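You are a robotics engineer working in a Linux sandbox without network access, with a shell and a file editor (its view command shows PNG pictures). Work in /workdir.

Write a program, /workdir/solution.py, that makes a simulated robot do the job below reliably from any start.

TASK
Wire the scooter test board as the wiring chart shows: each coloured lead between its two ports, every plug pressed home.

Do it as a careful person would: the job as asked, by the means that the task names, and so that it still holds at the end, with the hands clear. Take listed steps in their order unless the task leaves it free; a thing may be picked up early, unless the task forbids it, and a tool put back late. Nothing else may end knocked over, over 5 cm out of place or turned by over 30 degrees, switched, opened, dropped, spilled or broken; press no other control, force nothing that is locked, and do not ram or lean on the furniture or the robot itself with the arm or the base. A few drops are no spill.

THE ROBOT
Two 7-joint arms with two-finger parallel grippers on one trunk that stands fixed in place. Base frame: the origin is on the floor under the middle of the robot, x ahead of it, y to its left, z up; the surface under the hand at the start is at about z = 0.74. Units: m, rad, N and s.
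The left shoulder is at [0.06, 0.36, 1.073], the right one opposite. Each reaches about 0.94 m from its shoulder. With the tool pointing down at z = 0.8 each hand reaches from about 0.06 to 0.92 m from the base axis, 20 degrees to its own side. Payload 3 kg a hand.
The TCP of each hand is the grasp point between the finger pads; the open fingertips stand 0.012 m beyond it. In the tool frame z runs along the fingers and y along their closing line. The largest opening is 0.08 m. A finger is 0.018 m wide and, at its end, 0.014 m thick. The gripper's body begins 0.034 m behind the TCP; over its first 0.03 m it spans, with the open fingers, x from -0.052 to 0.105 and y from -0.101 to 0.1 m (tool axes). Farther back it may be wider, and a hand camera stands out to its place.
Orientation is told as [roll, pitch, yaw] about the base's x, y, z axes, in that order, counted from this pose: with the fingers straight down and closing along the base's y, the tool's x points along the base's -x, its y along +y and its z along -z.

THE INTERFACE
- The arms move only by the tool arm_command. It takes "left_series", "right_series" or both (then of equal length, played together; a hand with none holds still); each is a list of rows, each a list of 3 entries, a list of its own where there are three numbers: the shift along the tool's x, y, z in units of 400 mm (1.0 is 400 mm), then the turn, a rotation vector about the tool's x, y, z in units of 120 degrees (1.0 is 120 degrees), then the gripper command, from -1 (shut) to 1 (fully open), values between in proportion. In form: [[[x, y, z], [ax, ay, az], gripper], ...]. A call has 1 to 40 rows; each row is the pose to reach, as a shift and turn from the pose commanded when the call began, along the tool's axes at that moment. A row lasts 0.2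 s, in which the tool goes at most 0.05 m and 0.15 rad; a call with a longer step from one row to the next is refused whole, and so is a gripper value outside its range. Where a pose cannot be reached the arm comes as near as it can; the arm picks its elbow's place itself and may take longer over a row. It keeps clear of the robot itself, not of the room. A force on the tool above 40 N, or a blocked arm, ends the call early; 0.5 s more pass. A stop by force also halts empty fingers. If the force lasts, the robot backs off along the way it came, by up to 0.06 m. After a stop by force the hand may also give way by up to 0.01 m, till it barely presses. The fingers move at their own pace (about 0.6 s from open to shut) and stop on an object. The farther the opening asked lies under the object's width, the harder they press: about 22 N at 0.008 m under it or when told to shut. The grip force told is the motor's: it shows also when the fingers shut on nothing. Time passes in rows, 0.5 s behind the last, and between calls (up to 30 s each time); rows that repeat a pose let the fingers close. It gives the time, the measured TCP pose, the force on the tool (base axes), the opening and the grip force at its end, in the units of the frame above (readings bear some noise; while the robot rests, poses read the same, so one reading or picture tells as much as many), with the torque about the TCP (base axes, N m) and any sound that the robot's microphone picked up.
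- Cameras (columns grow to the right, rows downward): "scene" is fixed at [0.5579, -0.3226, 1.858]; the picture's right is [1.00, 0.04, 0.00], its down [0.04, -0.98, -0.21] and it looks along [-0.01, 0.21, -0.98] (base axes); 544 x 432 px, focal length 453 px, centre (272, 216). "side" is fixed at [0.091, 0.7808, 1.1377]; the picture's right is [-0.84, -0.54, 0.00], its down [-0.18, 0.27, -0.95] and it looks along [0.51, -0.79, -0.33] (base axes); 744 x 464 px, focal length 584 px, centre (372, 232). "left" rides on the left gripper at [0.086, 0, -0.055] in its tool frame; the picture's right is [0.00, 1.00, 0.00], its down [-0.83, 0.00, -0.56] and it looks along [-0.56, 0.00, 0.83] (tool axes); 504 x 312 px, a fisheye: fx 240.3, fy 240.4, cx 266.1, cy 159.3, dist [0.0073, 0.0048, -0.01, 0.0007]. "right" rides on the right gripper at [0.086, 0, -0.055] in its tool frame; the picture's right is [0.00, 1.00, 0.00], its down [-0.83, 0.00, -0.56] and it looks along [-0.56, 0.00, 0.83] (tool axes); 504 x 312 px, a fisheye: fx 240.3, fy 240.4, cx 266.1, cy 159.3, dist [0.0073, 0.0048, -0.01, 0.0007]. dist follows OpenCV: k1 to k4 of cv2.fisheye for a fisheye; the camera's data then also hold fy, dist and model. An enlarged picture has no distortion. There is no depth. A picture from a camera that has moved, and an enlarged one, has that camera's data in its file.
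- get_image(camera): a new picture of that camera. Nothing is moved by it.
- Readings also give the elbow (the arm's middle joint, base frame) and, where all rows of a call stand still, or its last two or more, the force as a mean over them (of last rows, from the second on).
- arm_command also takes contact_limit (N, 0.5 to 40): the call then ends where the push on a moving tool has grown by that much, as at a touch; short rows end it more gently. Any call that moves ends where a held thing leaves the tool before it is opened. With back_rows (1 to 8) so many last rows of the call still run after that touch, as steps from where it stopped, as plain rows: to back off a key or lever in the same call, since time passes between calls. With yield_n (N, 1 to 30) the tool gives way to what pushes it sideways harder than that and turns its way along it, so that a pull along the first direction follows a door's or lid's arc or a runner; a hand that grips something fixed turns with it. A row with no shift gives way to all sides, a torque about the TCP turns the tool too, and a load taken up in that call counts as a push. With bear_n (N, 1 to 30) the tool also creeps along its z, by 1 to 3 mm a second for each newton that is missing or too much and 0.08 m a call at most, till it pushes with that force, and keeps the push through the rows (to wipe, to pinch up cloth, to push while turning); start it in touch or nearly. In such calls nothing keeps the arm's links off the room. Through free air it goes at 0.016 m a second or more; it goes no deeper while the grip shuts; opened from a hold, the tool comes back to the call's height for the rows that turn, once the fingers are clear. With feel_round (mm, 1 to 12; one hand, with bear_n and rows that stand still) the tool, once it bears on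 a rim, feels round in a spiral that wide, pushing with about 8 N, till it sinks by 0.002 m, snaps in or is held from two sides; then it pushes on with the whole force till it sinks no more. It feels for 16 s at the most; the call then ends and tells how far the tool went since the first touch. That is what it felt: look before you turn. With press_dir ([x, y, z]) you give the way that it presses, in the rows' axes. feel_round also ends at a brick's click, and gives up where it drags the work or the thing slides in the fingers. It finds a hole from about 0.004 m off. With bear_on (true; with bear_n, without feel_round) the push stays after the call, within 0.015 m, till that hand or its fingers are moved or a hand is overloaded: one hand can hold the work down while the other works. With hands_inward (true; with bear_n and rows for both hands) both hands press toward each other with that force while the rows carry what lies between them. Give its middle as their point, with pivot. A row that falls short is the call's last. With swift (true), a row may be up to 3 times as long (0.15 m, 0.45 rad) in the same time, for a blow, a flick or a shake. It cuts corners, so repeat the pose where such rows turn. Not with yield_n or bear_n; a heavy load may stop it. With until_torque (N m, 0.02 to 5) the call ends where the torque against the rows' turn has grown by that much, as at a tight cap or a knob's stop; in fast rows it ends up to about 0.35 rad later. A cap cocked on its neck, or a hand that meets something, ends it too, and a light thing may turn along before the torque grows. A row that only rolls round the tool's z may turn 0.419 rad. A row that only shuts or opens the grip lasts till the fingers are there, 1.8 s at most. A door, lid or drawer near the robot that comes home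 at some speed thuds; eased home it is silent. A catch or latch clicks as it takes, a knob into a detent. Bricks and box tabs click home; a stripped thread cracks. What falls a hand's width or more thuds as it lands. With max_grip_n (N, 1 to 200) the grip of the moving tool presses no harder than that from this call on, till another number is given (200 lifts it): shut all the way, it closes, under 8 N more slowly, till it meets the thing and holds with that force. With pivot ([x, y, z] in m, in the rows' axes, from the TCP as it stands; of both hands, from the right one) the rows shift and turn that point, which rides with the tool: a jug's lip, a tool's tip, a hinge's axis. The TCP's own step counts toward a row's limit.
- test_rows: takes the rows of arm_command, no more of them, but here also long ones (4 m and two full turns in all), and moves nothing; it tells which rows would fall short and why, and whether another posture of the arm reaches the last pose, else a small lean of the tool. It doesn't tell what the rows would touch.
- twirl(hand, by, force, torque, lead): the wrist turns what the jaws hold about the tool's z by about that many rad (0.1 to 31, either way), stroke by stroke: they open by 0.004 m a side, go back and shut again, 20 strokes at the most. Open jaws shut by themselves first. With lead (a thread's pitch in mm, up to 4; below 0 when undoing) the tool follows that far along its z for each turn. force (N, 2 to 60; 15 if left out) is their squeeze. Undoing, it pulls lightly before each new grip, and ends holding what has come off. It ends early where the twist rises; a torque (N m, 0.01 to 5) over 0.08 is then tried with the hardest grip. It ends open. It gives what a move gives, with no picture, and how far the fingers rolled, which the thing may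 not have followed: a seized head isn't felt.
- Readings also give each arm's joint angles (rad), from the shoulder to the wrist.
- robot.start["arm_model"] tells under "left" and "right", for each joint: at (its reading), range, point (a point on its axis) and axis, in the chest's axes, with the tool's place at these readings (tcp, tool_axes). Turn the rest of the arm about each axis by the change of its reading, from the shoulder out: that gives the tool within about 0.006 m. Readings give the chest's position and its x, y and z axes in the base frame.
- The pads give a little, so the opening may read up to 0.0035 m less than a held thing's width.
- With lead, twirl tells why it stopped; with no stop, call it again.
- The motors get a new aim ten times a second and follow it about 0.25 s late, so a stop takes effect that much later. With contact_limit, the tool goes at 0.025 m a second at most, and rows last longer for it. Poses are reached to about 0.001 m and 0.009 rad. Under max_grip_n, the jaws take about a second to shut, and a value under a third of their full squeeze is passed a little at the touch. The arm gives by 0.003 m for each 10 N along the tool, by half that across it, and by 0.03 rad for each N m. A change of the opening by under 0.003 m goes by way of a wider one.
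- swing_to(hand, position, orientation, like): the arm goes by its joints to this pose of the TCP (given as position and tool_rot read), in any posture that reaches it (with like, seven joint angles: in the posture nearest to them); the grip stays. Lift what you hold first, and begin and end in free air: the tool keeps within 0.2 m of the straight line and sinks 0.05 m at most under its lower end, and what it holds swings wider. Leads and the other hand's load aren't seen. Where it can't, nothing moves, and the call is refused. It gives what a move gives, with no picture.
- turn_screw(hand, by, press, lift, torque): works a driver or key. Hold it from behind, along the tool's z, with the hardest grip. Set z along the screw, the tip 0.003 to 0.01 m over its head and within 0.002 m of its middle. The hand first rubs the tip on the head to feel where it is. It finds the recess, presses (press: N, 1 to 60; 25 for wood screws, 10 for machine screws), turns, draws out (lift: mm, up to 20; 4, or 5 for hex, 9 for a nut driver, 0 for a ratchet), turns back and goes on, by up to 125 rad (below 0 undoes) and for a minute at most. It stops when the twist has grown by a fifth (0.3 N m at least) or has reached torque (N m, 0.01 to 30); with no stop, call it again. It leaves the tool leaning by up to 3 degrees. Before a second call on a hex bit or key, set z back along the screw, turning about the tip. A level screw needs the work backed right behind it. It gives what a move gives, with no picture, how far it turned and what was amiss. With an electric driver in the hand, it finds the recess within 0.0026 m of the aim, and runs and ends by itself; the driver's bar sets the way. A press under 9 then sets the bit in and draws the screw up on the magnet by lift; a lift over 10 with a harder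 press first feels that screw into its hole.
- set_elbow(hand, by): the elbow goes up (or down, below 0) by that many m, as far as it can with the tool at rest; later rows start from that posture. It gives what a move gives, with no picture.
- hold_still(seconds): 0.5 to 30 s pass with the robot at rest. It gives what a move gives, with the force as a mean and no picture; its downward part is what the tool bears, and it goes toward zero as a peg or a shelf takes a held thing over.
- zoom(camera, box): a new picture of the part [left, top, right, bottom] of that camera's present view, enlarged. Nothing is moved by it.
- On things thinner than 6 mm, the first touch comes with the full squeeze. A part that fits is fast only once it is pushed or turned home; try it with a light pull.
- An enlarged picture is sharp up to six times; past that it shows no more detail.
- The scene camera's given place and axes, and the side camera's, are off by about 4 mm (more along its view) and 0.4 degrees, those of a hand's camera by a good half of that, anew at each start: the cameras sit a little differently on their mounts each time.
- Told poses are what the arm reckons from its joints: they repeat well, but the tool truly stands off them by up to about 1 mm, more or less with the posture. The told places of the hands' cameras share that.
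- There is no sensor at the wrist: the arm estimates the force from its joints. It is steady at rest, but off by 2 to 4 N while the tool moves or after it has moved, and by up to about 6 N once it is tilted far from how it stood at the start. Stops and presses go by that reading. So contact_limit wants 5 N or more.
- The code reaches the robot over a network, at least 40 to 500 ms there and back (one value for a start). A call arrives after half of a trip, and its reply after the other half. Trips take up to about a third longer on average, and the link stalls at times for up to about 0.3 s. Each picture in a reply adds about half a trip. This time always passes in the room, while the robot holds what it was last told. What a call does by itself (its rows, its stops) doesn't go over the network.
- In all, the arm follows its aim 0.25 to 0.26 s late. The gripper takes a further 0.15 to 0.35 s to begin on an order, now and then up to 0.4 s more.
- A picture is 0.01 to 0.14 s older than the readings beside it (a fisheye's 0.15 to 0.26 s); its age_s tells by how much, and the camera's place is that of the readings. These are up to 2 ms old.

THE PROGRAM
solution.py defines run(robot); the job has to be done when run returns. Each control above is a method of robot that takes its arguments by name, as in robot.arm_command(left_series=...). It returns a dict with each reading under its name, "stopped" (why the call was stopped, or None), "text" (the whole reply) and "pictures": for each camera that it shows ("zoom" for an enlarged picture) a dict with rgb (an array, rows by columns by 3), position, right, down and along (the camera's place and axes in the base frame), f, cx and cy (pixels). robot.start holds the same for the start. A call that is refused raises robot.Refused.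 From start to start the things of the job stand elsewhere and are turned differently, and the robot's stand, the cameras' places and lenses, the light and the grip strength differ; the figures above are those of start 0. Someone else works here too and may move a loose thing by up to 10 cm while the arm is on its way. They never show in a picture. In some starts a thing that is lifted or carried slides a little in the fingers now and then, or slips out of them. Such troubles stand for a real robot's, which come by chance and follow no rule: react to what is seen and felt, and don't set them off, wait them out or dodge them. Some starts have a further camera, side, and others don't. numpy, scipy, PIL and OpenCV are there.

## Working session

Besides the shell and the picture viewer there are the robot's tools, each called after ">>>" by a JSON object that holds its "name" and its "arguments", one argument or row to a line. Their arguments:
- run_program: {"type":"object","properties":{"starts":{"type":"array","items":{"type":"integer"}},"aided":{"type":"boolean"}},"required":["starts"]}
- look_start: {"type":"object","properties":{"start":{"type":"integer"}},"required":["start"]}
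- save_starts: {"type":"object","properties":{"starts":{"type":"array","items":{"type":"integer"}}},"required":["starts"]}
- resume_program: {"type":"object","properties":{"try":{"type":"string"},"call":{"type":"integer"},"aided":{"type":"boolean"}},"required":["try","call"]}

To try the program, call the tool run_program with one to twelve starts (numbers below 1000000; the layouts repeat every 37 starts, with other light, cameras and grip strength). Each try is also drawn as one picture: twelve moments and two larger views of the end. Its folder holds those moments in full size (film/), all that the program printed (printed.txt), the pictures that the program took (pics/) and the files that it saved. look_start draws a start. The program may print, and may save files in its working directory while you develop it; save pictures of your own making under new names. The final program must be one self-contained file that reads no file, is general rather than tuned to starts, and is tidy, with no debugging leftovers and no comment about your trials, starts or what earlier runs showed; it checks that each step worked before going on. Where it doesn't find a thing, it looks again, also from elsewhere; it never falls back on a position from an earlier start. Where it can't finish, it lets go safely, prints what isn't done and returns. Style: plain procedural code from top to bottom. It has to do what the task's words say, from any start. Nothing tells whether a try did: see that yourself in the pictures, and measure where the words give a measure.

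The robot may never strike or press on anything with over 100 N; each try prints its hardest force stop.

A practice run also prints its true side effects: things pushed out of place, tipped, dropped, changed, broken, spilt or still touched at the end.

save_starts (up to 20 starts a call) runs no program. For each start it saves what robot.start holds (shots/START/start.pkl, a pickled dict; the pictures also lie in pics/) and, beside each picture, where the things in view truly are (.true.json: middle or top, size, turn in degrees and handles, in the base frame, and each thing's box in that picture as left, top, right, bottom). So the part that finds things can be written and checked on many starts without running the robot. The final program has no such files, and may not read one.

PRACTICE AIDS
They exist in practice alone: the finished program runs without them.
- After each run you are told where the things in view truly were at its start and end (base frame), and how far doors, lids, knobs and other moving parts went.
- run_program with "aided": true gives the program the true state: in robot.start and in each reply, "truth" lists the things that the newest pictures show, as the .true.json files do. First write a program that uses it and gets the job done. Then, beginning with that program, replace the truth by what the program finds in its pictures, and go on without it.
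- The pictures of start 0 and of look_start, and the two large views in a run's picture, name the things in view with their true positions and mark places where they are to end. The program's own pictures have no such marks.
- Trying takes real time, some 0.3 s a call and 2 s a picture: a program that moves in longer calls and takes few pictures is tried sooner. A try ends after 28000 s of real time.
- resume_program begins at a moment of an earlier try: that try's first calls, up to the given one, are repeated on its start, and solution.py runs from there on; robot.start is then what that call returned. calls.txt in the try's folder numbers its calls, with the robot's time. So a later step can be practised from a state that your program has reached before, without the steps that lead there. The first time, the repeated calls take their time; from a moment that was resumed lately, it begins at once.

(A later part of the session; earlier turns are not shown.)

View /workdir/v/a.png

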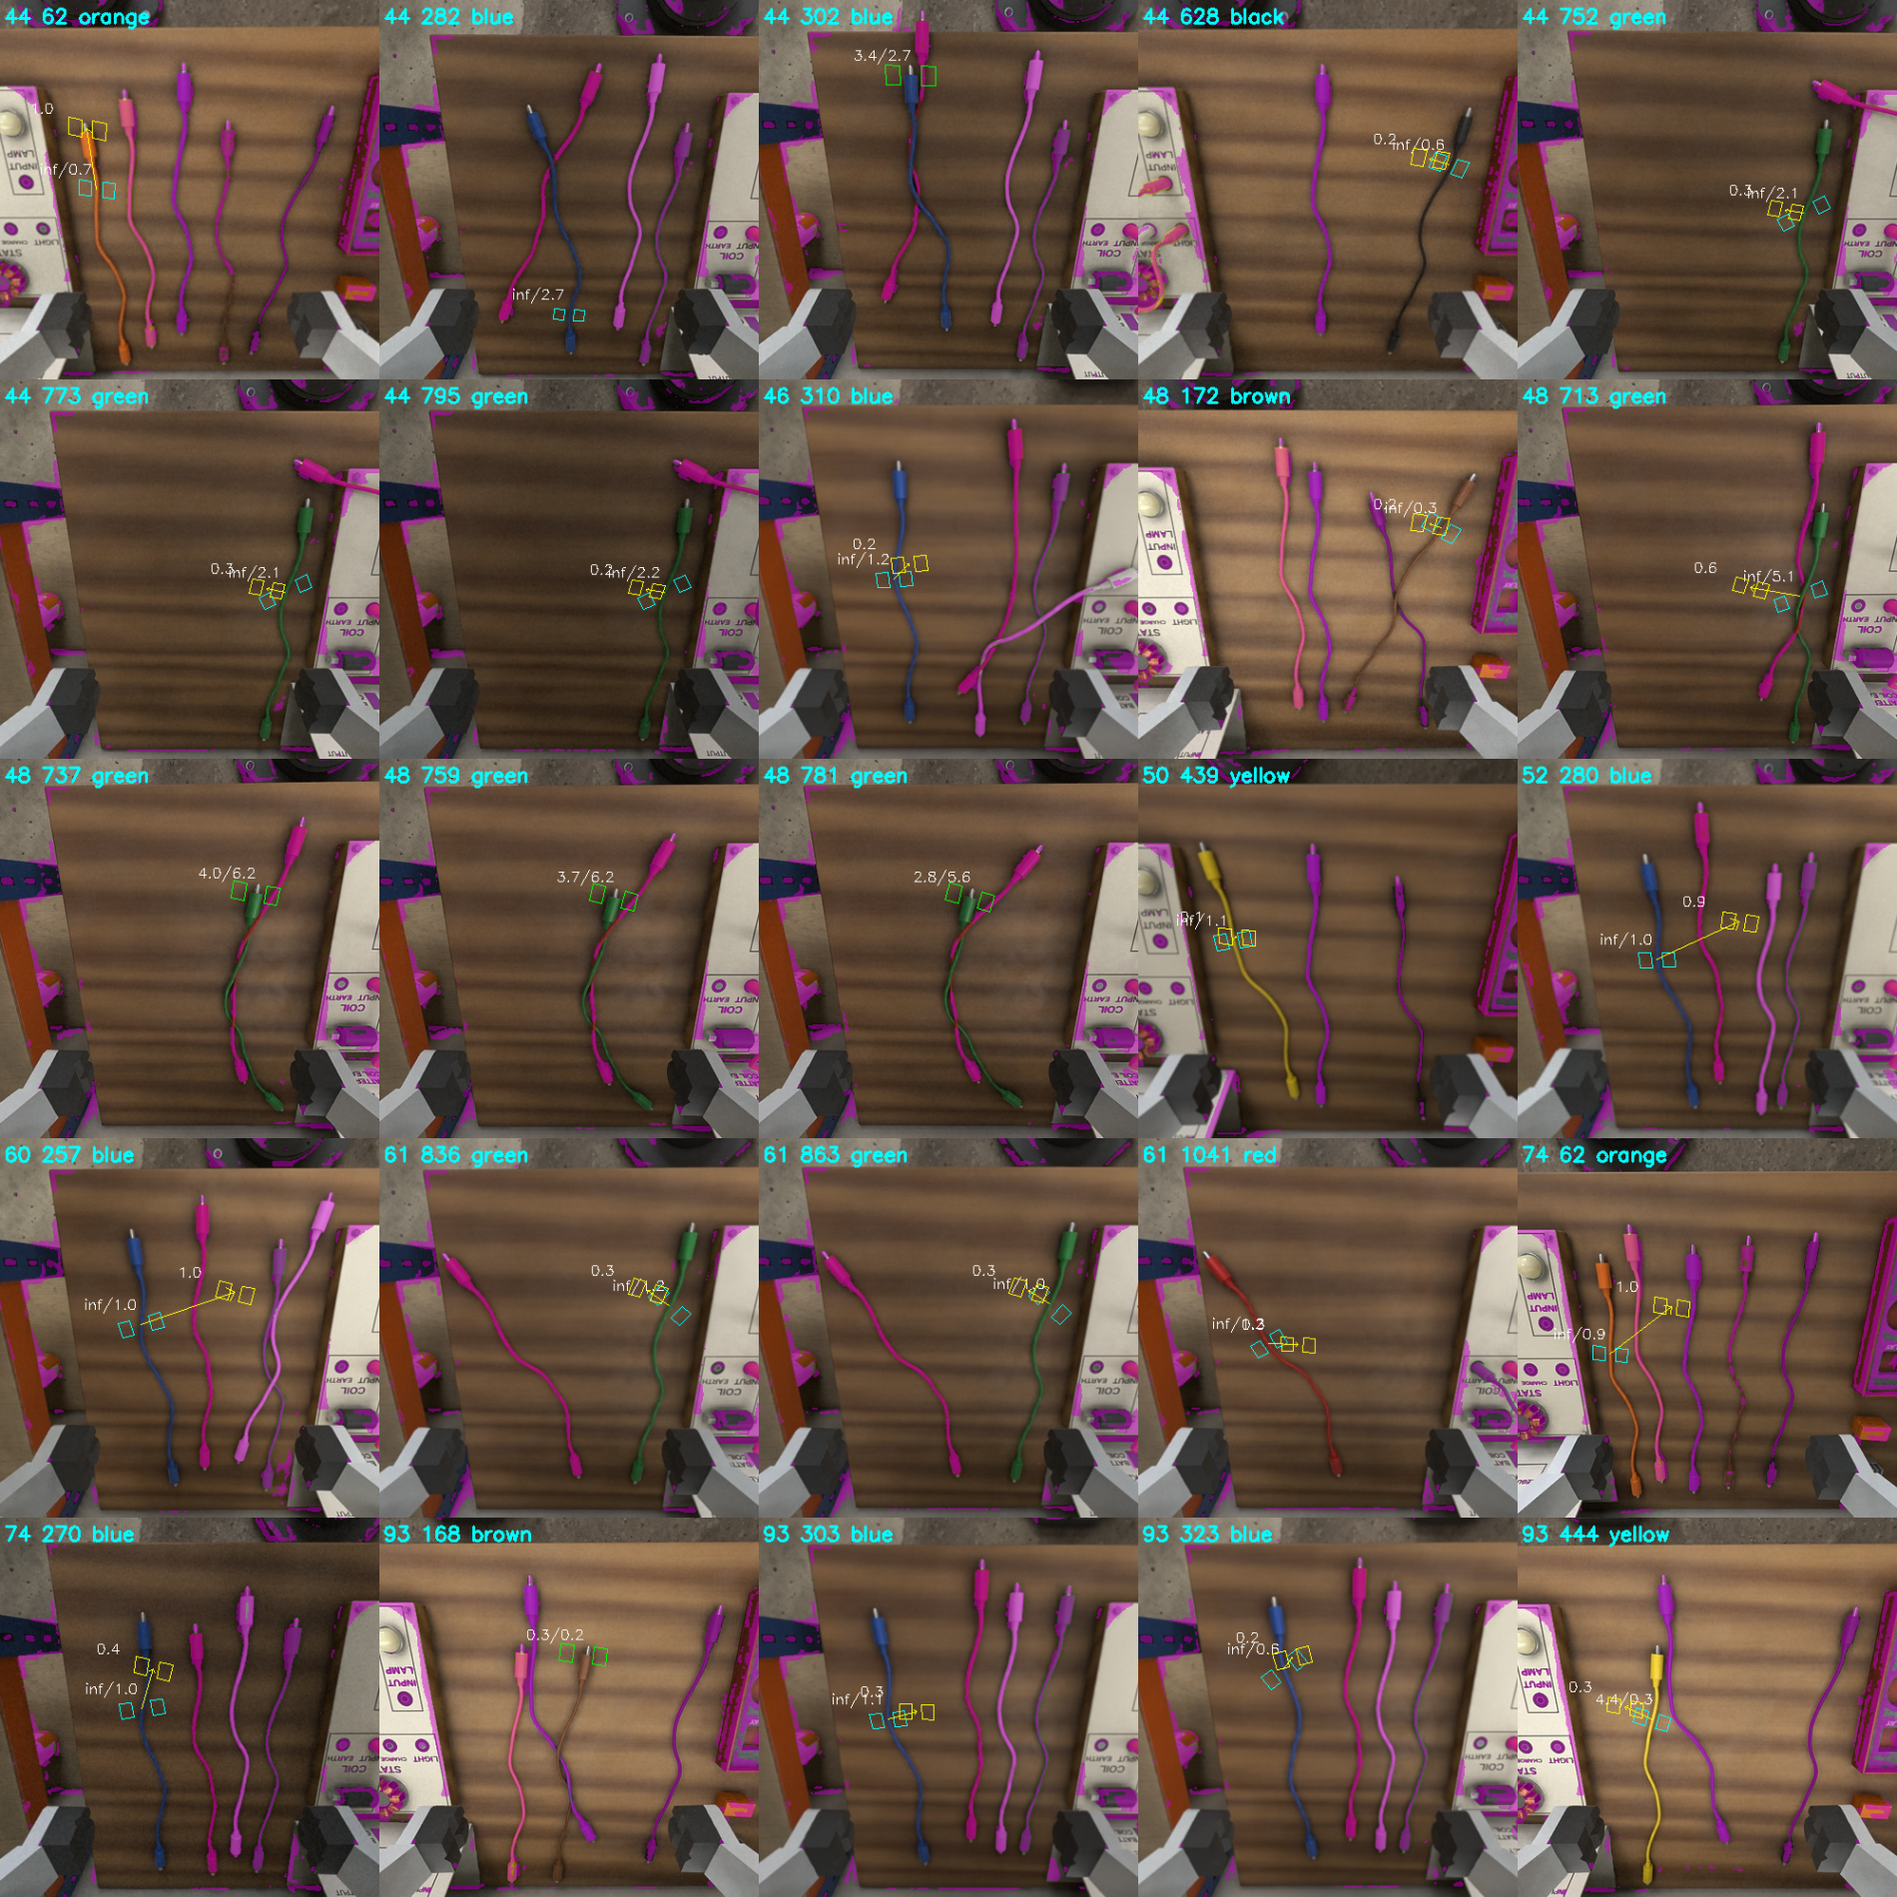

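```bash
cd /workdir && ls && cat build.sh && wc -l src/*.py && cat src/a_base.py
```

```text
L.sh
ba.py
ba0.pkl
boards.pkl
build.sh
dd.py
dev
el.py
el2.py
el3.py
gb.py
ins.py
k2.py
k3.py
kin.py
last.sh
mont.py
o1.py
pics
pm.py
pv.py
runs
sf.py
shots
solution.py
sp.py
src
st.py
start0
t_a.py
t_avg.py
t_b.py
t_c.py
t_cl.py
t_col.py
t_fit.py
t_h.py
t_h2.py
t_i.py
t_p.py
t_q.py
t_s.py
t_t.py
t_w.py
tp.sh
tq.sh
util.py
v
#!/bin/bash
# build.sh 'ONLY=...;SNAP=1' parts...
cd /workdir; o="$1"; shift
(for p in "$@"; do cat src/$p.py; done; cat src/z_debug.py; echo "ONLY=None;SNAP=0;$o") > solution.py; python3 -c "import solution"
  312 src/a_base.py
  141 src/b_board.py
  208 src/c_plug.py
   34 src/c_truth.py
  239 src/d_flow.py
  264 src/d_pick.py
  448 src/e_flow.py
   21 src/x_survey.py
   26 src/y_press.py
    9 src/y_test.py
   49 src/z_debug.py
 1751 total
"""Wire the scooter test board as its chart shows.

A plug lies flat and has to go in upright, so each one passes from hand to hand: one hand holds it
across its fingers, the other takes it along its fingers and presses it home. The second plug of a
lead is caught while it hangs from the first. Lengths are in m and angles in degrees.
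"""
import itertools

import cv2
import numpy as np
from scipy.optimize import least_squares, linear_sum_assignment
from scipy.spatial.transform import Rotation

HANDS = ('left', 'right')
OTHER = {'left': 'right', 'right': 'left'}
SIDE = {'left': 1, 'right': -1}
X, Y, Z = np.eye(3)
TOOL_DOWN = np.diag([-1.0, 1.0, -1.0])
CAMERA_AT = np.array([0.086, 0.0, -0.055])
FINGERTIP = 0.012
SHOULDER = {hand: np.array([0.06, SIDE[hand] * 0.36, 1.073]) for hand in HANDS}
EASY_POSTURE = [0, -0.4, 0, 2.4, 0, 1.1, 0]

# The board's ports from its middle, x away from the robot: the back row, then the front row.
PORTS = np.array([(27, y, 0) for y in (180.5, 143.5, 106.5, 69.5, 18.5, -18.5, -55.5, -92.5, -143.5, -180.5)]
                 + [(-27, y, 0) for y in (172.5, 111.5, 74.5, 25.5, -11.5, -48.5, -100.5, -137.5)]) / 1000
BOARD_HEIGHT = 0.024
BOARD_TINT = np.array([1.04, 1.0, 0.91])

# A plug's pose is its shoulder (where the pin leaves the body) and the way that the pin points.
PIN, PIN_RADIUS, BODY, BODY_RADIUS = 0.009, 0.0024, 0.026, 0.0065
# Stretches of its outline, on the pin, the body and the sleeve: place from the shoulder, radius, length.
PROFILE = np.array([(t, 2.4, 3.5) for t in (5.3, 1.8)] + [(-t, 6.5, 3.25) for t in np.arange(1.6, 26, 3.25)]
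                   + [(-28.5, 4.0, 4.5), (-33, 3.3, 4.5)]) / 1000
COLOURS = {'yellow': (190, 170, 45), 'orange': (200, 105, 45), 'red': (150, 42, 42), 'brown': (100, 68, 48),
           'green': (42, 110, 58), 'blue': (42, 72, 155), 'purple': (95, 62, 135), 'black': (46, 46, 46),
           'white': (200, 200, 195)}
# Spots where a plug has its colour, and spots beside it where it has not: place, offset to the side, weight.
COLOUR_SPOTS = np.array([(t / 1000, side * offset / 1000, weight) for side in (1, -1) for t, offset, weight in (
    (-2, 4.5, 0.1), (-10, 4.5, 0.1), (-17, 4.5, 0.1), (-24, 4.5, 0.1), (-31, 1.5, 0.1),
    (5, 1, -0.07), (-3, 8.5, -0.05), (-13, 8.5, -0.05), (-23, 8.5, -0.05), (-32, 6.5, -0.05))])
CABLE, CABLE_STEP = 0.255, 0.006
PLUG_OPENING, EASY_GRASP = 0.022, 1.5
HOLD_WIDTHS = {'along': (0.01, 0.0145), 'cross': (0.01, 0.0145), 'cable': (0.0012, 0.0055)}

# What stands about the board, in its frame: x from and to, y from and to, and top.
OBSTACLES = [(-0.122, 0.122, -0.202, 0.202, 0),         # the board
             (-0.108, -0.072, 0.158, 0.19, 0.021),      # its lamp
             (-0.12, -0.068, -0.06, 0.123, 0.022),      # regulator and battery
             (-0.112, -0.068, -0.142, -0.098, 0.02),    # key switch
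             (0.068, 0.122, -0.2, 0.16, 0.03),          # stator, CDI unit and coil
             (0.13, 1, -0.235, 0.21, 0.06), (0.155, 1, -0.235, 0.21, 0.3),      # the chart
             (0.265, 1, -1, 1, 1),                                              # the wall
             (-0.11, -0.03, -1, -0.5, 1), (-1, 1, -1, -0.53, 1),                # the rack
             (-0.16, 0.07, 0.525, 1, 0.012), (0.07, 1, 0.515, 1, 0.04)]         # trays and tools
# Points on a hand and its wrist, in the tool frame.
HAND_POINTS = np.array([(x, y, -0.034) for x in (-0.021, 0, 0.021) for y in np.linspace(-0.1, 0.1, 15)]
                       + [(x, y, -0.055) for x in (-0.032, 0.032) for y in np.linspace(-0.1, 0.1, 9)]
                       + [(x, y, z) for x, z in ((-0.052, -0.043), (0.091, -0.047), (0.105, -0.067)) for y in (-0.025, 0, 0.025)]
                       + [(0.06 * np.cos(a), 0.06 * np.sin(a), -0.11) for a in np.arange(8) * np.pi / 4])
LYING_SCORE, HANGING_SCORE, HELD_SCORE, SEATED_SCORE = 0.85, 0.6, 0.45, 0.3
EDGE_FLOOR, COLOUR_WEIGHT, SMOOTH_WEIGHT, PRIOR = 0.12, 0.4, 0.5, 0.03

state = {}


# ---------------------------------------------------------------- geometry

def unit(v):
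    return v / np.linalg.norm(v, axis=-1, keepdims=True)


def turn(axis, degrees):
    return Rotation.from_rotvec(np.radians(degrees) * np.asarray(axis)).as_matrix()


def frame(z, x):
    """Axes with the given z, and their x as near as may be to the given one."""
    z = unit(z)
    x = unit(x - z * (x @ z))
    return np.column_stack([x, np.cross(z, x), z])


def tool(hand, lean=0, twist=0):
    """Fingers leaning toward the other hand; twist 90 has the camera above them, -90 below."""
    return turn(X, -SIDE[hand] * lean) @ turn(Z, SIDE[hand] * twist) @ TOOL_DOWN


def on_board(point):
    """From the board's frame to the base frame."""
    return state['board'] + np.asarray(point) @ state['board_axes'].T


def from_board(point):
    return (np.asarray(point) - state['board']) @ state['board_axes']


def ground(points):
    """The height of whatever stands under the points."""
    x, y, _ = np.moveaxis(from_board(points), -1, 0)
    plugs = [(px - 0.011, px + 0.011, py - 0.011, py + 0.011, 0.04) for px, py, _ in PORTS[list(state['seated'])]]
    tops = [np.where((x0 < x) & (x < x1) & (y0 < y) & (y < y1), top, -BOARD_HEIGHT) for x0, x1, y0, y1, top in OBSTACLES + plugs]
    return state['board'][2] + np.max(tops, 0)


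# ---------------------------------------------------------------- motion

def pose(hand):
    reply = state['reply']
    return (np.array(reply[hand + '_position']),
            Rotation.from_euler('xyz', reply[hand + '_tool_rot']).as_matrix() @ TOOL_DOWN)


def width(hand):
    return state['reply'][hand + '_width']


def to_numbers(hand, position, axes):
    """A pose as position, lean and twist, with the twist inside the wrist's range."""
    lean = np.cross(-Z, axes[:, 2])
    lean *= np.arctan2(np.linalg.norm(lean), -axes[2, 2]) / (np.linalg.norm(lean) + 1e-12)
    twist = Rotation.from_matrix(Rotation.from_rotvec(-lean).as_matrix() @ axes @ TOOL_DOWN).as_rotvec()[2]
    if twist * SIDE[hand] > np.radians(140):
        twist -= 2 * np.pi * SIDE[hand]
    return np.r_[position, lean[:2], twist]


def to_poses(numbers):
    zero = np.zeros(len(numbers))
    lean = Rotation.from_rotvec(np.c_[numbers[:, 3:5], zero])
    return numbers[:, :3], lean * Rotation.from_rotvec(np.c_[zero, zero, numbers[:, 5]]) * Rotation.from_matrix(TOOL_DOWN)


def rows_for(hand, positions, rotations):
    position, axes = pose(hand)
    shifts = (positions - position) @ axes / 0.4
    turns = (Rotation.from_matrix(axes.T) * rotations).as_rotvec() / np.radians(120)
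    grip = float(np.clip(state['opening'][hand] / 0.04 - 1, -1, 1))
    return [[s.tolist(), t.tolist(), grip] for s, t in zip(shifts, turns)]


def plan(ways, pace):
    """Poses, a row apart and easing in and out, along each hand's list of waypoints."""
    knots = {h: np.array([to_numbers(h, *p) for p in [pose(h)] + way]) for h, way in ways.items()}

    def sample(hand, share):
        at = np.linspace(0, 1, len(knots[hand]))
        return to_poses(np.column_stack([np.interp(share, at, column) for column in knots[hand].T]))

    share = np.linspace(0, 1, 121)
    steps = np.full(120, 1e-6)
    for hand in ways:
        positions, rotations = sample(hand, share)
        steps = np.maximum(steps, np.linalg.norm(np.diff(positions, axis=0), axis=1) / 0.045)
        steps = np.maximum(steps, (rotations[:-1].inv() * rotations[1:]).magnitude() / 0.135)
    length = np.r_[0, np.cumsum(steps)] / pace
    count = int(np.ceil(length[-1] + 1.5)) if length[-1] > 0.3 else 1
    speed = np.minimum(1, np.minimum(np.arange(count) + 1, count - np.arange(count)) / 2.5)
    share = np.interp(np.cumsum(speed) / speed.sum() * length[-1], length, share)
    return {hand: sample(hand, share) for hand in ways}


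def command(**arguments):
    reply = state['reply'] = state['robot'].arm_command(**arguments)
    log_call(arguments, reply)  #D
    return reply


def move(ways, pace=1.0, **options):
    """Take the hands through their waypoints together. Raises RuntimeError if they are stopped."""
    path = plan(ways, pace)
    count = len(next(iter(path.values()))[0])
    for first in range(0, count, 40):
        part = slice(first, first + 40)
        reply = command(**{h + '_series': rows_for(h, p[part], r[part]) for h, (p, r) in path.items()}, **options)
        if reply['stopped']:
            raise RuntimeError('a move was stopped: ' + str(reply['stopped']))
        for hand, kind in state['hold'].items():
            if kind and width(hand) < HOLD_WIDTHS[kind][0]:
                raise RuntimeError(f'the {hand} hand has lost its hold')


def go(hand, position, axes=None, pace=1.0, **options):
    move({hand: [(position, pose(hand)[1] if axes is None else axes)]}, pace, **options)


def go_exactly(hand, position, axes, pace=1.0):
    """Go there, and take out what is left of the error."""
    for _ in range(3):
        go(hand, position, axes, pace)
        now, now_axes = pose(hand)
        if np.linalg.norm(now - position) < 0.0008 and np.abs(now_axes - axes).max() < 0.015:
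            return
    if np.linalg.norm(now - position) > 0.003:
        raise RuntimeError(f'the {hand} hand does not reach its aim')


def push(hand, position, force, speed):
    """Go straight toward the position until the hand meets that force."""
    start, axes = pose(hand)
    count = min(int(np.linalg.norm(position - start) / (0.2 * speed)) + 1, 39)
    rows = rows_for(hand, np.linspace(start, position, count + 1)[1:], Rotation.from_matrix([axes] * count))
    return command(**{hand + '_series': rows + rows[-1:]}, contact_limit=force)


def rest_pose(hand):
    return on_board([-0.14, SIDE[hand] * 0.33, 0.32]), TOOL_DOWN


def rest(*hands):
    """Take empty hands out of the way, and bring an elbow that has wandered back up."""
    move({hand: [rest_pose(hand)] for hand in hands})
    for hand in hands:
        if max(abs(state['reply'][hand + '_joint angles'][joint]) for joint in (2, 4)) > 0.25:
            try:
                state['reply'] = state['robot'].swing_to(hand=hand, position=rest_pose(hand)[0].tolist(),
                                                         orientation=[0, 0, 0], like=EASY_POSTURE)
                log_call({hand + '_series': 0}, state['reply']); log('swing', state['reply'][hand + '_joint angles'])  #D
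            except state['robot'].Refused:
                pass


def raise_elbow(hand):
    """An elbow that has swung outward would bring the forearm against the rack when the hand leans."""
    for _ in range(3):
        if SIDE[hand] * (state['reply'][hand + '_elbow'][1] - SHOULDER[hand][1]) < 0.04:
            return
        state['reply'] = state['robot'].set_elbow(hand=hand, by=0.15)
        log_call({hand + '_series': 0}, state['reply']); log('elbow', hand, state['reply'][hand + '_elbow'])  #D


def bear_down(hand, **options):
    """Press what the hand holds straight down with an even force; True if something was heard to snap."""
    reply = command(**{hand + '_series': [[[0, 0, 0], [0, 0, 0], -1]] * 8}, bear_n=25, press_dir=(-Z @ pose(hand)[1]).tolist(), **options)
    return 'snap' in str(reply.get('heard'))


def set_fingers(hand, opening):
    state['opening'][hand] = opening
    row = [[0, 0, 0], [0, 0, 0], float(np.clip(opening / 0.04 - 1, -1, 1))]
    command(**{hand + '_series': [row, row]})


# ---------------------------------------------------------------- cameras

def project(picture, points):
    d = (np.asarray(points) - picture['position']) @ picture['axes']
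    x, y, z = d[..., 0], d[..., 1], d[..., 2]
    if picture.get('model') == 'fisheye':
        radius = np.hypot(x, y) + 1e-12
        angle = np.arctan2(radius, z)
        scale = angle * np.polyval(np.r_[picture['dist'][::-1], 1], angle ** 2) / radius
    else:
        scale = 1 / np.maximum(z, 1e-3)
    return np.stack([picture['cx'] + picture['f'] * x * scale, picture['cy'] + picture['f'] * y * scale], -1)


def sight(picture, pixels):
    """The directions in which the pixels of an enlarged picture look."""
    flat = (np.asarray(pixels, float) - [picture['cx'], picture['cy']]) / picture['f']
    return unit(np.concatenate([flat, np.ones_like(flat[..., :1])], -1) @ picture['axes'].T)


def on_level(picture, pixels, height):
    rays = sight(picture, pixels)
    return picture['position'] + rays * (height - picture['position'][2]) / rays[..., 2:]


def remount(picture, error):
    """The picture with its camera shifted, turned and scaled by the seven numbers of its mounting error."""
    axes = np.column_stack([picture['right'], picture['down'], picture['along']])
    return dict(picture, position=picture['position'] + axes @ error[:3], f=picture['f'] * (1 + error[6]),
                axes=axes @ Rotation.from_rotvec(error[3:6]).as_matrix())


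def sample_at(image, pixels):
    pixels = pixels.astype(np.float32)
    return cv2.remap(image, pixels[..., 0], pixels[..., 1], cv2.INTER_LINEAR, borderMode=cv2.BORDER_REPLICATE)


def grid(corner, along_rows, along_columns, rows, columns):
    return corner + np.arange(rows)[:, None, None] * along_rows + np.arange(columns)[None, :, None] * along_columns


def enlarge(hand, box):
    reply = state['robot'].zoom(camera=hand, box=[int(v) for v in box])
    picture = dict(remount(reply['pictures']['zoom'], state['mount'][hand]), hand=hand)
    picture['rgb'] = np.clip(picture['rgb'] * state['balance'][hand], 0, 255).astype(np.uint8)
    log_picture(picture, reply)  #D
    return picture


def look_at(hand, point, size):
    """An enlarged picture from the hand's camera, about `size` wide at the point."""
    lens = state['lens'][hand]
    position, axes = pose(hand)
    camera = dict(lens, position=position + axes @ CAMERA_AT, axes=axes @ lens['axes'])
    height, breadth = lens['rgb'].shape[:2]
    half = np.clip(size / 2 * lens['f'] / np.linalg.norm(point - camera['position']), 36, height / 2 - 1)
    column, row = np.clip(project(camera, point), half, [breadth - half, height - half])
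    return enlarge(hand, [column - half, row - half, column + half, row + half])


def shrunk(picture, scale):
    return dict(picture, rgb=cv2.resize(picture['rgb'], None, fx=scale, fy=scale, interpolation=cv2.INTER_AREA),
                **{key: picture[key] * scale for key in ('f', 'cx', 'cy')})


def viewpoint(hand, point, axes, distance):
    """The pose with these axes from which the hand's camera has the point in its middle."""
    return point - axes @ (state['lens'][hand]['axes'][:, 2] * distance + CAMERA_AT), axes
```

```bash
cd /workdir && cat src/b_board.py src/z_debug.py
```

```text
# ---------------------------------------------------------------- the board and its chart

def search_board(picture):
    """Match the pattern of dark sockets in a picture: score (1 at best), middle and yaw."""
    step, corner = 0.002, np.array([0.3, -0.5, 0.74 + BOARD_HEIGHT])
    view = sample_at(picture['rgb'], project(picture, grid(corner, X * step, Y * step, 300, 500)))
    grey = cv2.GaussianBlur(np.log(view.mean(2, dtype=np.float32) + 8), (0, 0), 1.5)
    ring = [np.roll(grey, (round(6.5 * np.sin(a)), round(6.5 * np.cos(a))), (0, 1)) for a in np.arange(8) * np.pi / 4]
    dark = np.clip(2 * (np.min(ring, 0) - grey), 0, 1)
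    best = (0, corner, 0)
    for yaw in np.arange(-20, 20, 0.5):
        offsets = np.round(PORTS @ turn(Z, yaw).T / step).astype(int)
        score = sum(np.roll(dark, (-x, -y), (0, 1)) for x, y, _ in offsets) / len(PORTS)
        if score.max() > best[0]:
            row, column = np.unravel_index(score.argmax(), score.shape)
            best = (score.max(), corner + step * np.array([row, column, 0]), yaw)
    return best


def find_board():
    pictures = [remount(p, np.zeros(7)) for p in state['robot'].start['pictures'].values()]
    for hand, y in (('left', 0.1), ('right', -0.1), ('left', 0.3), ('right', -0.3), (None, 0)):
        score, middle, yaw = max((search_board(p) for p in pictures), key=lambda found: found[0])
        if score > 0.7:
            state['board'], state['board_axes'] = middle, turn(Z, yaw)
            return
        if hand:
            move({h: [(np.array([0.4, y if h == hand else SIDE[h] * 0.33, 1.1]), TOOL_DOWN)] for h in HANDS})
            pictures = [remount(state['robot'].get_image(camera=hand)['pictures'][hand], np.zeros(7))]
    raise RuntimeError('the board is not to be seen')


def find_sockets(picture):
    """Pixels of the middles of the empty sockets in a picture, by port."""
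    step, found = 0.0004, {}
    corner = on_board([-0.06, -0.21, 0])
    along, across = state['board_axes'].T[:2] * step
    grey = sample_at(picture['rgb'], project(picture, grid(corner, along, across, 300, 1050))).mean(2, dtype=np.float32)
    dark = grey < 0.62 * cv2.morphologyEx(grey, cv2.MORPH_CLOSE, np.ones((61, 61)))
    for outline in cv2.findContours(dark.astype(np.uint8), cv2.RETR_LIST, cv2.CHAIN_APPROX_NONE)[0]:
        if len(outline) < 60:
            continue
        (column, row), (a, b), _ = cv2.fitEllipse(outline)
        if not 0.013 < a * step <= b * step < 0.019 or len(outline) > 3.1 * b:
            continue
        middle = corner + row * along + column * across
        misses = np.linalg.norm(on_board(PORTS) - middle, axis=1)
        if abs(cv2.contourArea(outline) / (np.pi * a * b / 4) - 1) < 0.03 and misses.min() < 0.016:
            found[int(misses.argmin())] = project(picture, middle)
    return found


def feel_board(hand):
    """The board's height, by a touch of the shut fingers between the rows of ports."""
    spot = on_board([0, SIDE[hand] * 0.05, FINGERTIP])
    state['opening'][hand] = 0.004
    go(hand, spot + Z * 0.012, TOOL_DOWN, 0.7)
    reply = push(hand, spot - Z * 0.012, 6, 0.006)
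    if not reply['stopped']:
        raise RuntimeError('the board is not felt where it was seen')
    height = pose(hand)[0][2] - FINGERTIP
    log('felt', hand, height, reply[hand + '_force'])  #D
    go(hand, spot + Z * 0.06)
    state['opening'][hand] = 0.08
    return height


def calibrate():
    """Fit the board's pose and the mounting of both hand cameras to views of the sockets."""
    views, heights = [], []
    rest(*HANDS)
    for hand in HANDS:
        for twist, pitch, distance, y in ((0, 22, 0.28, 0.03), (-70, 5, 0.24, 0.03), (0, 5, 0.16, 0.08),
                                          (65, 17, 0.24, 0.03), (0, 0, 0.125, 0.02)):
            aim = on_board([0, SIDE[hand] * y, 0])
            go(hand, *viewpoint(hand, aim, tool(hand, 0, twist) @ turn(Y, pitch), distance))
            picture = look_at(hand, aim, 1.25 * distance)
            if not views:
                score, middle, yaw = search_board(picture)
                if score > 0.7:
                    state['board'], state['board_axes'] = middle, turn(Z, yaw)
            views.append((picture, find_sockets(picture)))
        bare = sample_at(picture['rgb'], project(picture, on_board(grid(np.array([-0.01, -0.05, 0]), X / 500, Y / 500, 10, 50))))
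        gains = BOARD_TINT / np.median(bare, (0, 1))
        state['balance'][hand] = gains / gains[1]
        heights.append(feel_board(hand))
        rest(hand)
    if any(sum(len(found) >= 4 for p, found in views if p['hand'] == hand) < 3 for hand in HANDS):
        raise RuntimeError('too few sockets are to be seen')

    def misfit(v):
        ports = v[:3] + PORTS @ turn(Z, v[3]).T
        parts = [v[4:] / np.tile([0.003] * 3 + [0.005] * 3 + [0.004], 2), (v[2] - np.array(heights)) / 0.00005]
        for picture, found in views:
            if found:
                camera = remount(picture, v[4 + 7 * HANDS.index(picture['hand']):])
                parts.append((on_level(camera, list(found.values()), v[2]) - ports[list(found)])[:, :2].ravel() / 0.0004)
        return np.concatenate(parts)

    DATA['cal'] = ([(p['index'], f) for p, f in views], heights)  #D
    yaw = np.degrees(Rotation.from_matrix(state['board_axes']).as_rotvec()[2])
    fit = least_squares(misfit, np.r_[state['board'], yaw, np.zeros(14)], x_scale='jac', loss='soft_l1', f_scale=2).x
    state['board'], state['board_axes'] = fit[:3], turn(Z, fit[3])
    state['mount'] = {'left': fit[4:11], 'right': fit[11:]}
    log('calibrated', fit[:4], fit[4:11], fit[11:], [len(f) for _, f in views], np.abs(misfit(fit)[16:]).mean() * 0.4)  #D



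def chart_colours(picture):
    """The colours of the dots on the chart, which are laid out like the ports, and how well that pattern fits."""
    step, slope = 0.001, state['board_axes'] @ unit(np.array([0.084, 0, 0.295]))
    corner = on_board([0.138, 0.26, -BOARD_HEIGHT]) + slope * 0.24
    view = sample_at(picture['rgb'], project(picture, grid(corner, -slope * step, -state['board_axes'][:, 1] * step, 210, 440)))
    view = view.astype(np.float32) / cv2.medianBlur(cv2.dilate(view, np.ones((9, 9))), 51).clip(1)
    ink = np.minimum(cv2.distanceTransform((view.min(2) < 0.6).astype(np.uint8), cv2.DIST_L2, 5), 6) / 6
    best = (0, None)
    for scale, angle in itertools.product(np.arange(0.9, 1.11, 0.015), np.arange(-3, 3.1, 0.75)):
        dots = np.round((PORTS * [-0.93, -0.74, 0] * scale / step) @ turn(Z, angle).T)[:, :2].astype(int)
        dots -= dots.min(0)
        rows, columns = ink.shape - dots.max(0)
        score = sum(ink[r:r + rows, c:c + columns] for r, c in dots) / len(dots)
        if score.max() > best[0]:
            best = (score.max(), dots + np.unravel_index(score.argmax(), score.shape))
    return cv2.blur(view, (5, 5))[tuple(best[1].T)] * 200, best[0]


def read_chart():
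    """The two ports of each colour."""
    names = np.repeat(list(COLOURS), 2)
    for hand, x, y in (('right', 0.03, 0), ('left', 0.02, 0.03), ('right', 0, -0.03), ('left', -0.02, 0.05)):
        go(hand, on_board([x, y, 0.235]), state['board_axes'] @ turn(Y, -31) @ TOOL_DOWN)
        state['tag'] = 'chart'  #D
        dots, score = chart_colours(look_at(hand, on_board([0.18, 0.03, 0.1]), 0.45))
        rest(hand)
        misfit = np.column_stack([unlikeness(dots, name) for name in names])
        ports, picks = linear_sum_assignment(misfit)
        log('chart', score, misfit[ports, picks].max(), (names[misfit.argmin(1)] == names[picks]).sum())  #D
        if score > 0.6 and (names[misfit.argmin(1)] == names[picks]).sum() >= len(PORTS) - 2:
            return {colour: ports[names[picks] == colour].tolist() for colour in COLOURS}
    raise RuntimeError('the chart cannot be read')


import pickle, time
np.set_printoptions(precision=4, suppress=True, linewidth=220)
DATA = dict(pics=[], fits=[], calls=[])
T0 = time.time()
class _L:
    def write(s, t): open('log.txt', 'a').write(t)
    def flush(s): pass
LOG = _L()
def log(*a):
    print('[%d %.0fs %.0fr]' % (len(DATA['calls']) + len(DATA['pics']) + state.get('snaps', 0), state['reply']['time'], time.time() - T0), *a, file=LOG, flush=True)
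def log_call(arguments, r):
    DATA['calls'].append({k: v for k, v in r.items() if k not in ('pictures', 'arm_model', 'truth')})
    extra = [l for l in r['text'].split('\n') if l.strip() and not l.startswith(('left_', 'right_', 'time', 'chest', 'truth', 'left joints', 'right joints', 'stopped', 'heard: snap')) and 'stops so far' not in l]
    if extra or r['stopped']:
        log('   ', str(r['stopped'])[:110], [e[:300] for e in extra], *[(h, r[h + '_position'], r[h + '_force'], r[h + '_width'], r[h + '_joint angles']) for h in HANDS if h + '_series' in arguments])
def log_picture(p, r):
    p['truth'] = r.get('truth', []); p['index'] = len(DATA['pics'])
    DATA['pics'].append(dict({k: v for k, v in p.items() if k != 'rgb'}, jpg=cv2.imencode('.jpg', p['rgb'], [1, 97, cv2.IMWRITE_JPEG_SAMPLING_FACTOR, cv2.IMWRITE_JPEG_SAMPLING_FACTOR_444])[1], tag=state.pop('tag', None),
                             poses={h: pose(h) for h in HANDS}, widths={h: width(h) for h in HANDS}, time=state['reply']['time'], seated=dict(state['seated'])))
def snapshot():
    if SNAP:
        state['snaps'] = state.get('snaps', 0) + 1
        state['robot'].get_image(camera='side' if 'side' in state['robot'].start['pictures'] else 'scene')
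def save_data():
    DATA['state'] = {k: v for k, v in state.items() if k not in ('robot', 'reply')}
    pickle.dump(DATA, open('data.pkl', 'wb'))
    log('real time', time.time() - T0)
def log_fit(colour, pictures, guess, spread, plug, score, maps):
    tag = state.get('fit')
    if 'index' not in pictures[0] or 'nolog' in state: return
    each = [float(match(p, m, plug[0][None], plug[1][None])[0]) for p, m in zip(pictures, maps)]
    middle = plug[0] - plug[1] * 0.013
    true = [np.array(t['centre']) for p in pictures[-1:] for t in p['truth'] if t['name'] == colour + ' plug']
    true = min(true, key=lambda c: np.linalg.norm(c - middle)) if true else None
    DATA['fits'].append(dict(tag=tag, colour=colour, pics=[p['index'] for p in pictures], weights=[None if 'weight' not in p else cv2.resize(np.float32(p['weight']), (126, 126)).astype(np.float16) for p in pictures], guess=guess, spread=spread, plug=plug, score=score, each=each, true=true))
    log('fit', tag, colour, '%.2f' % score, np.round(each, 2), 'moved', np.round((plug[0] - guess[0]) * 1000, 1), '%.0f deg' % np.degrees(np.arccos(min(1, plug[1] @ guess[1]))), '' if true is None else 'err %.1f' % (1000 * np.linalg.norm(middle - true)))
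_run = run
def run(robot):
    try:
        _run(robot)
    finally:
        snapshot(); state['surveys'] = 0; save_data()
_attempt = attempt
def attempt(step, *a):
    if time.time() - T0 > CAP: raise TimeoutError('debug cap')
    return _attempt(step, *a)
CAP = 6500
```

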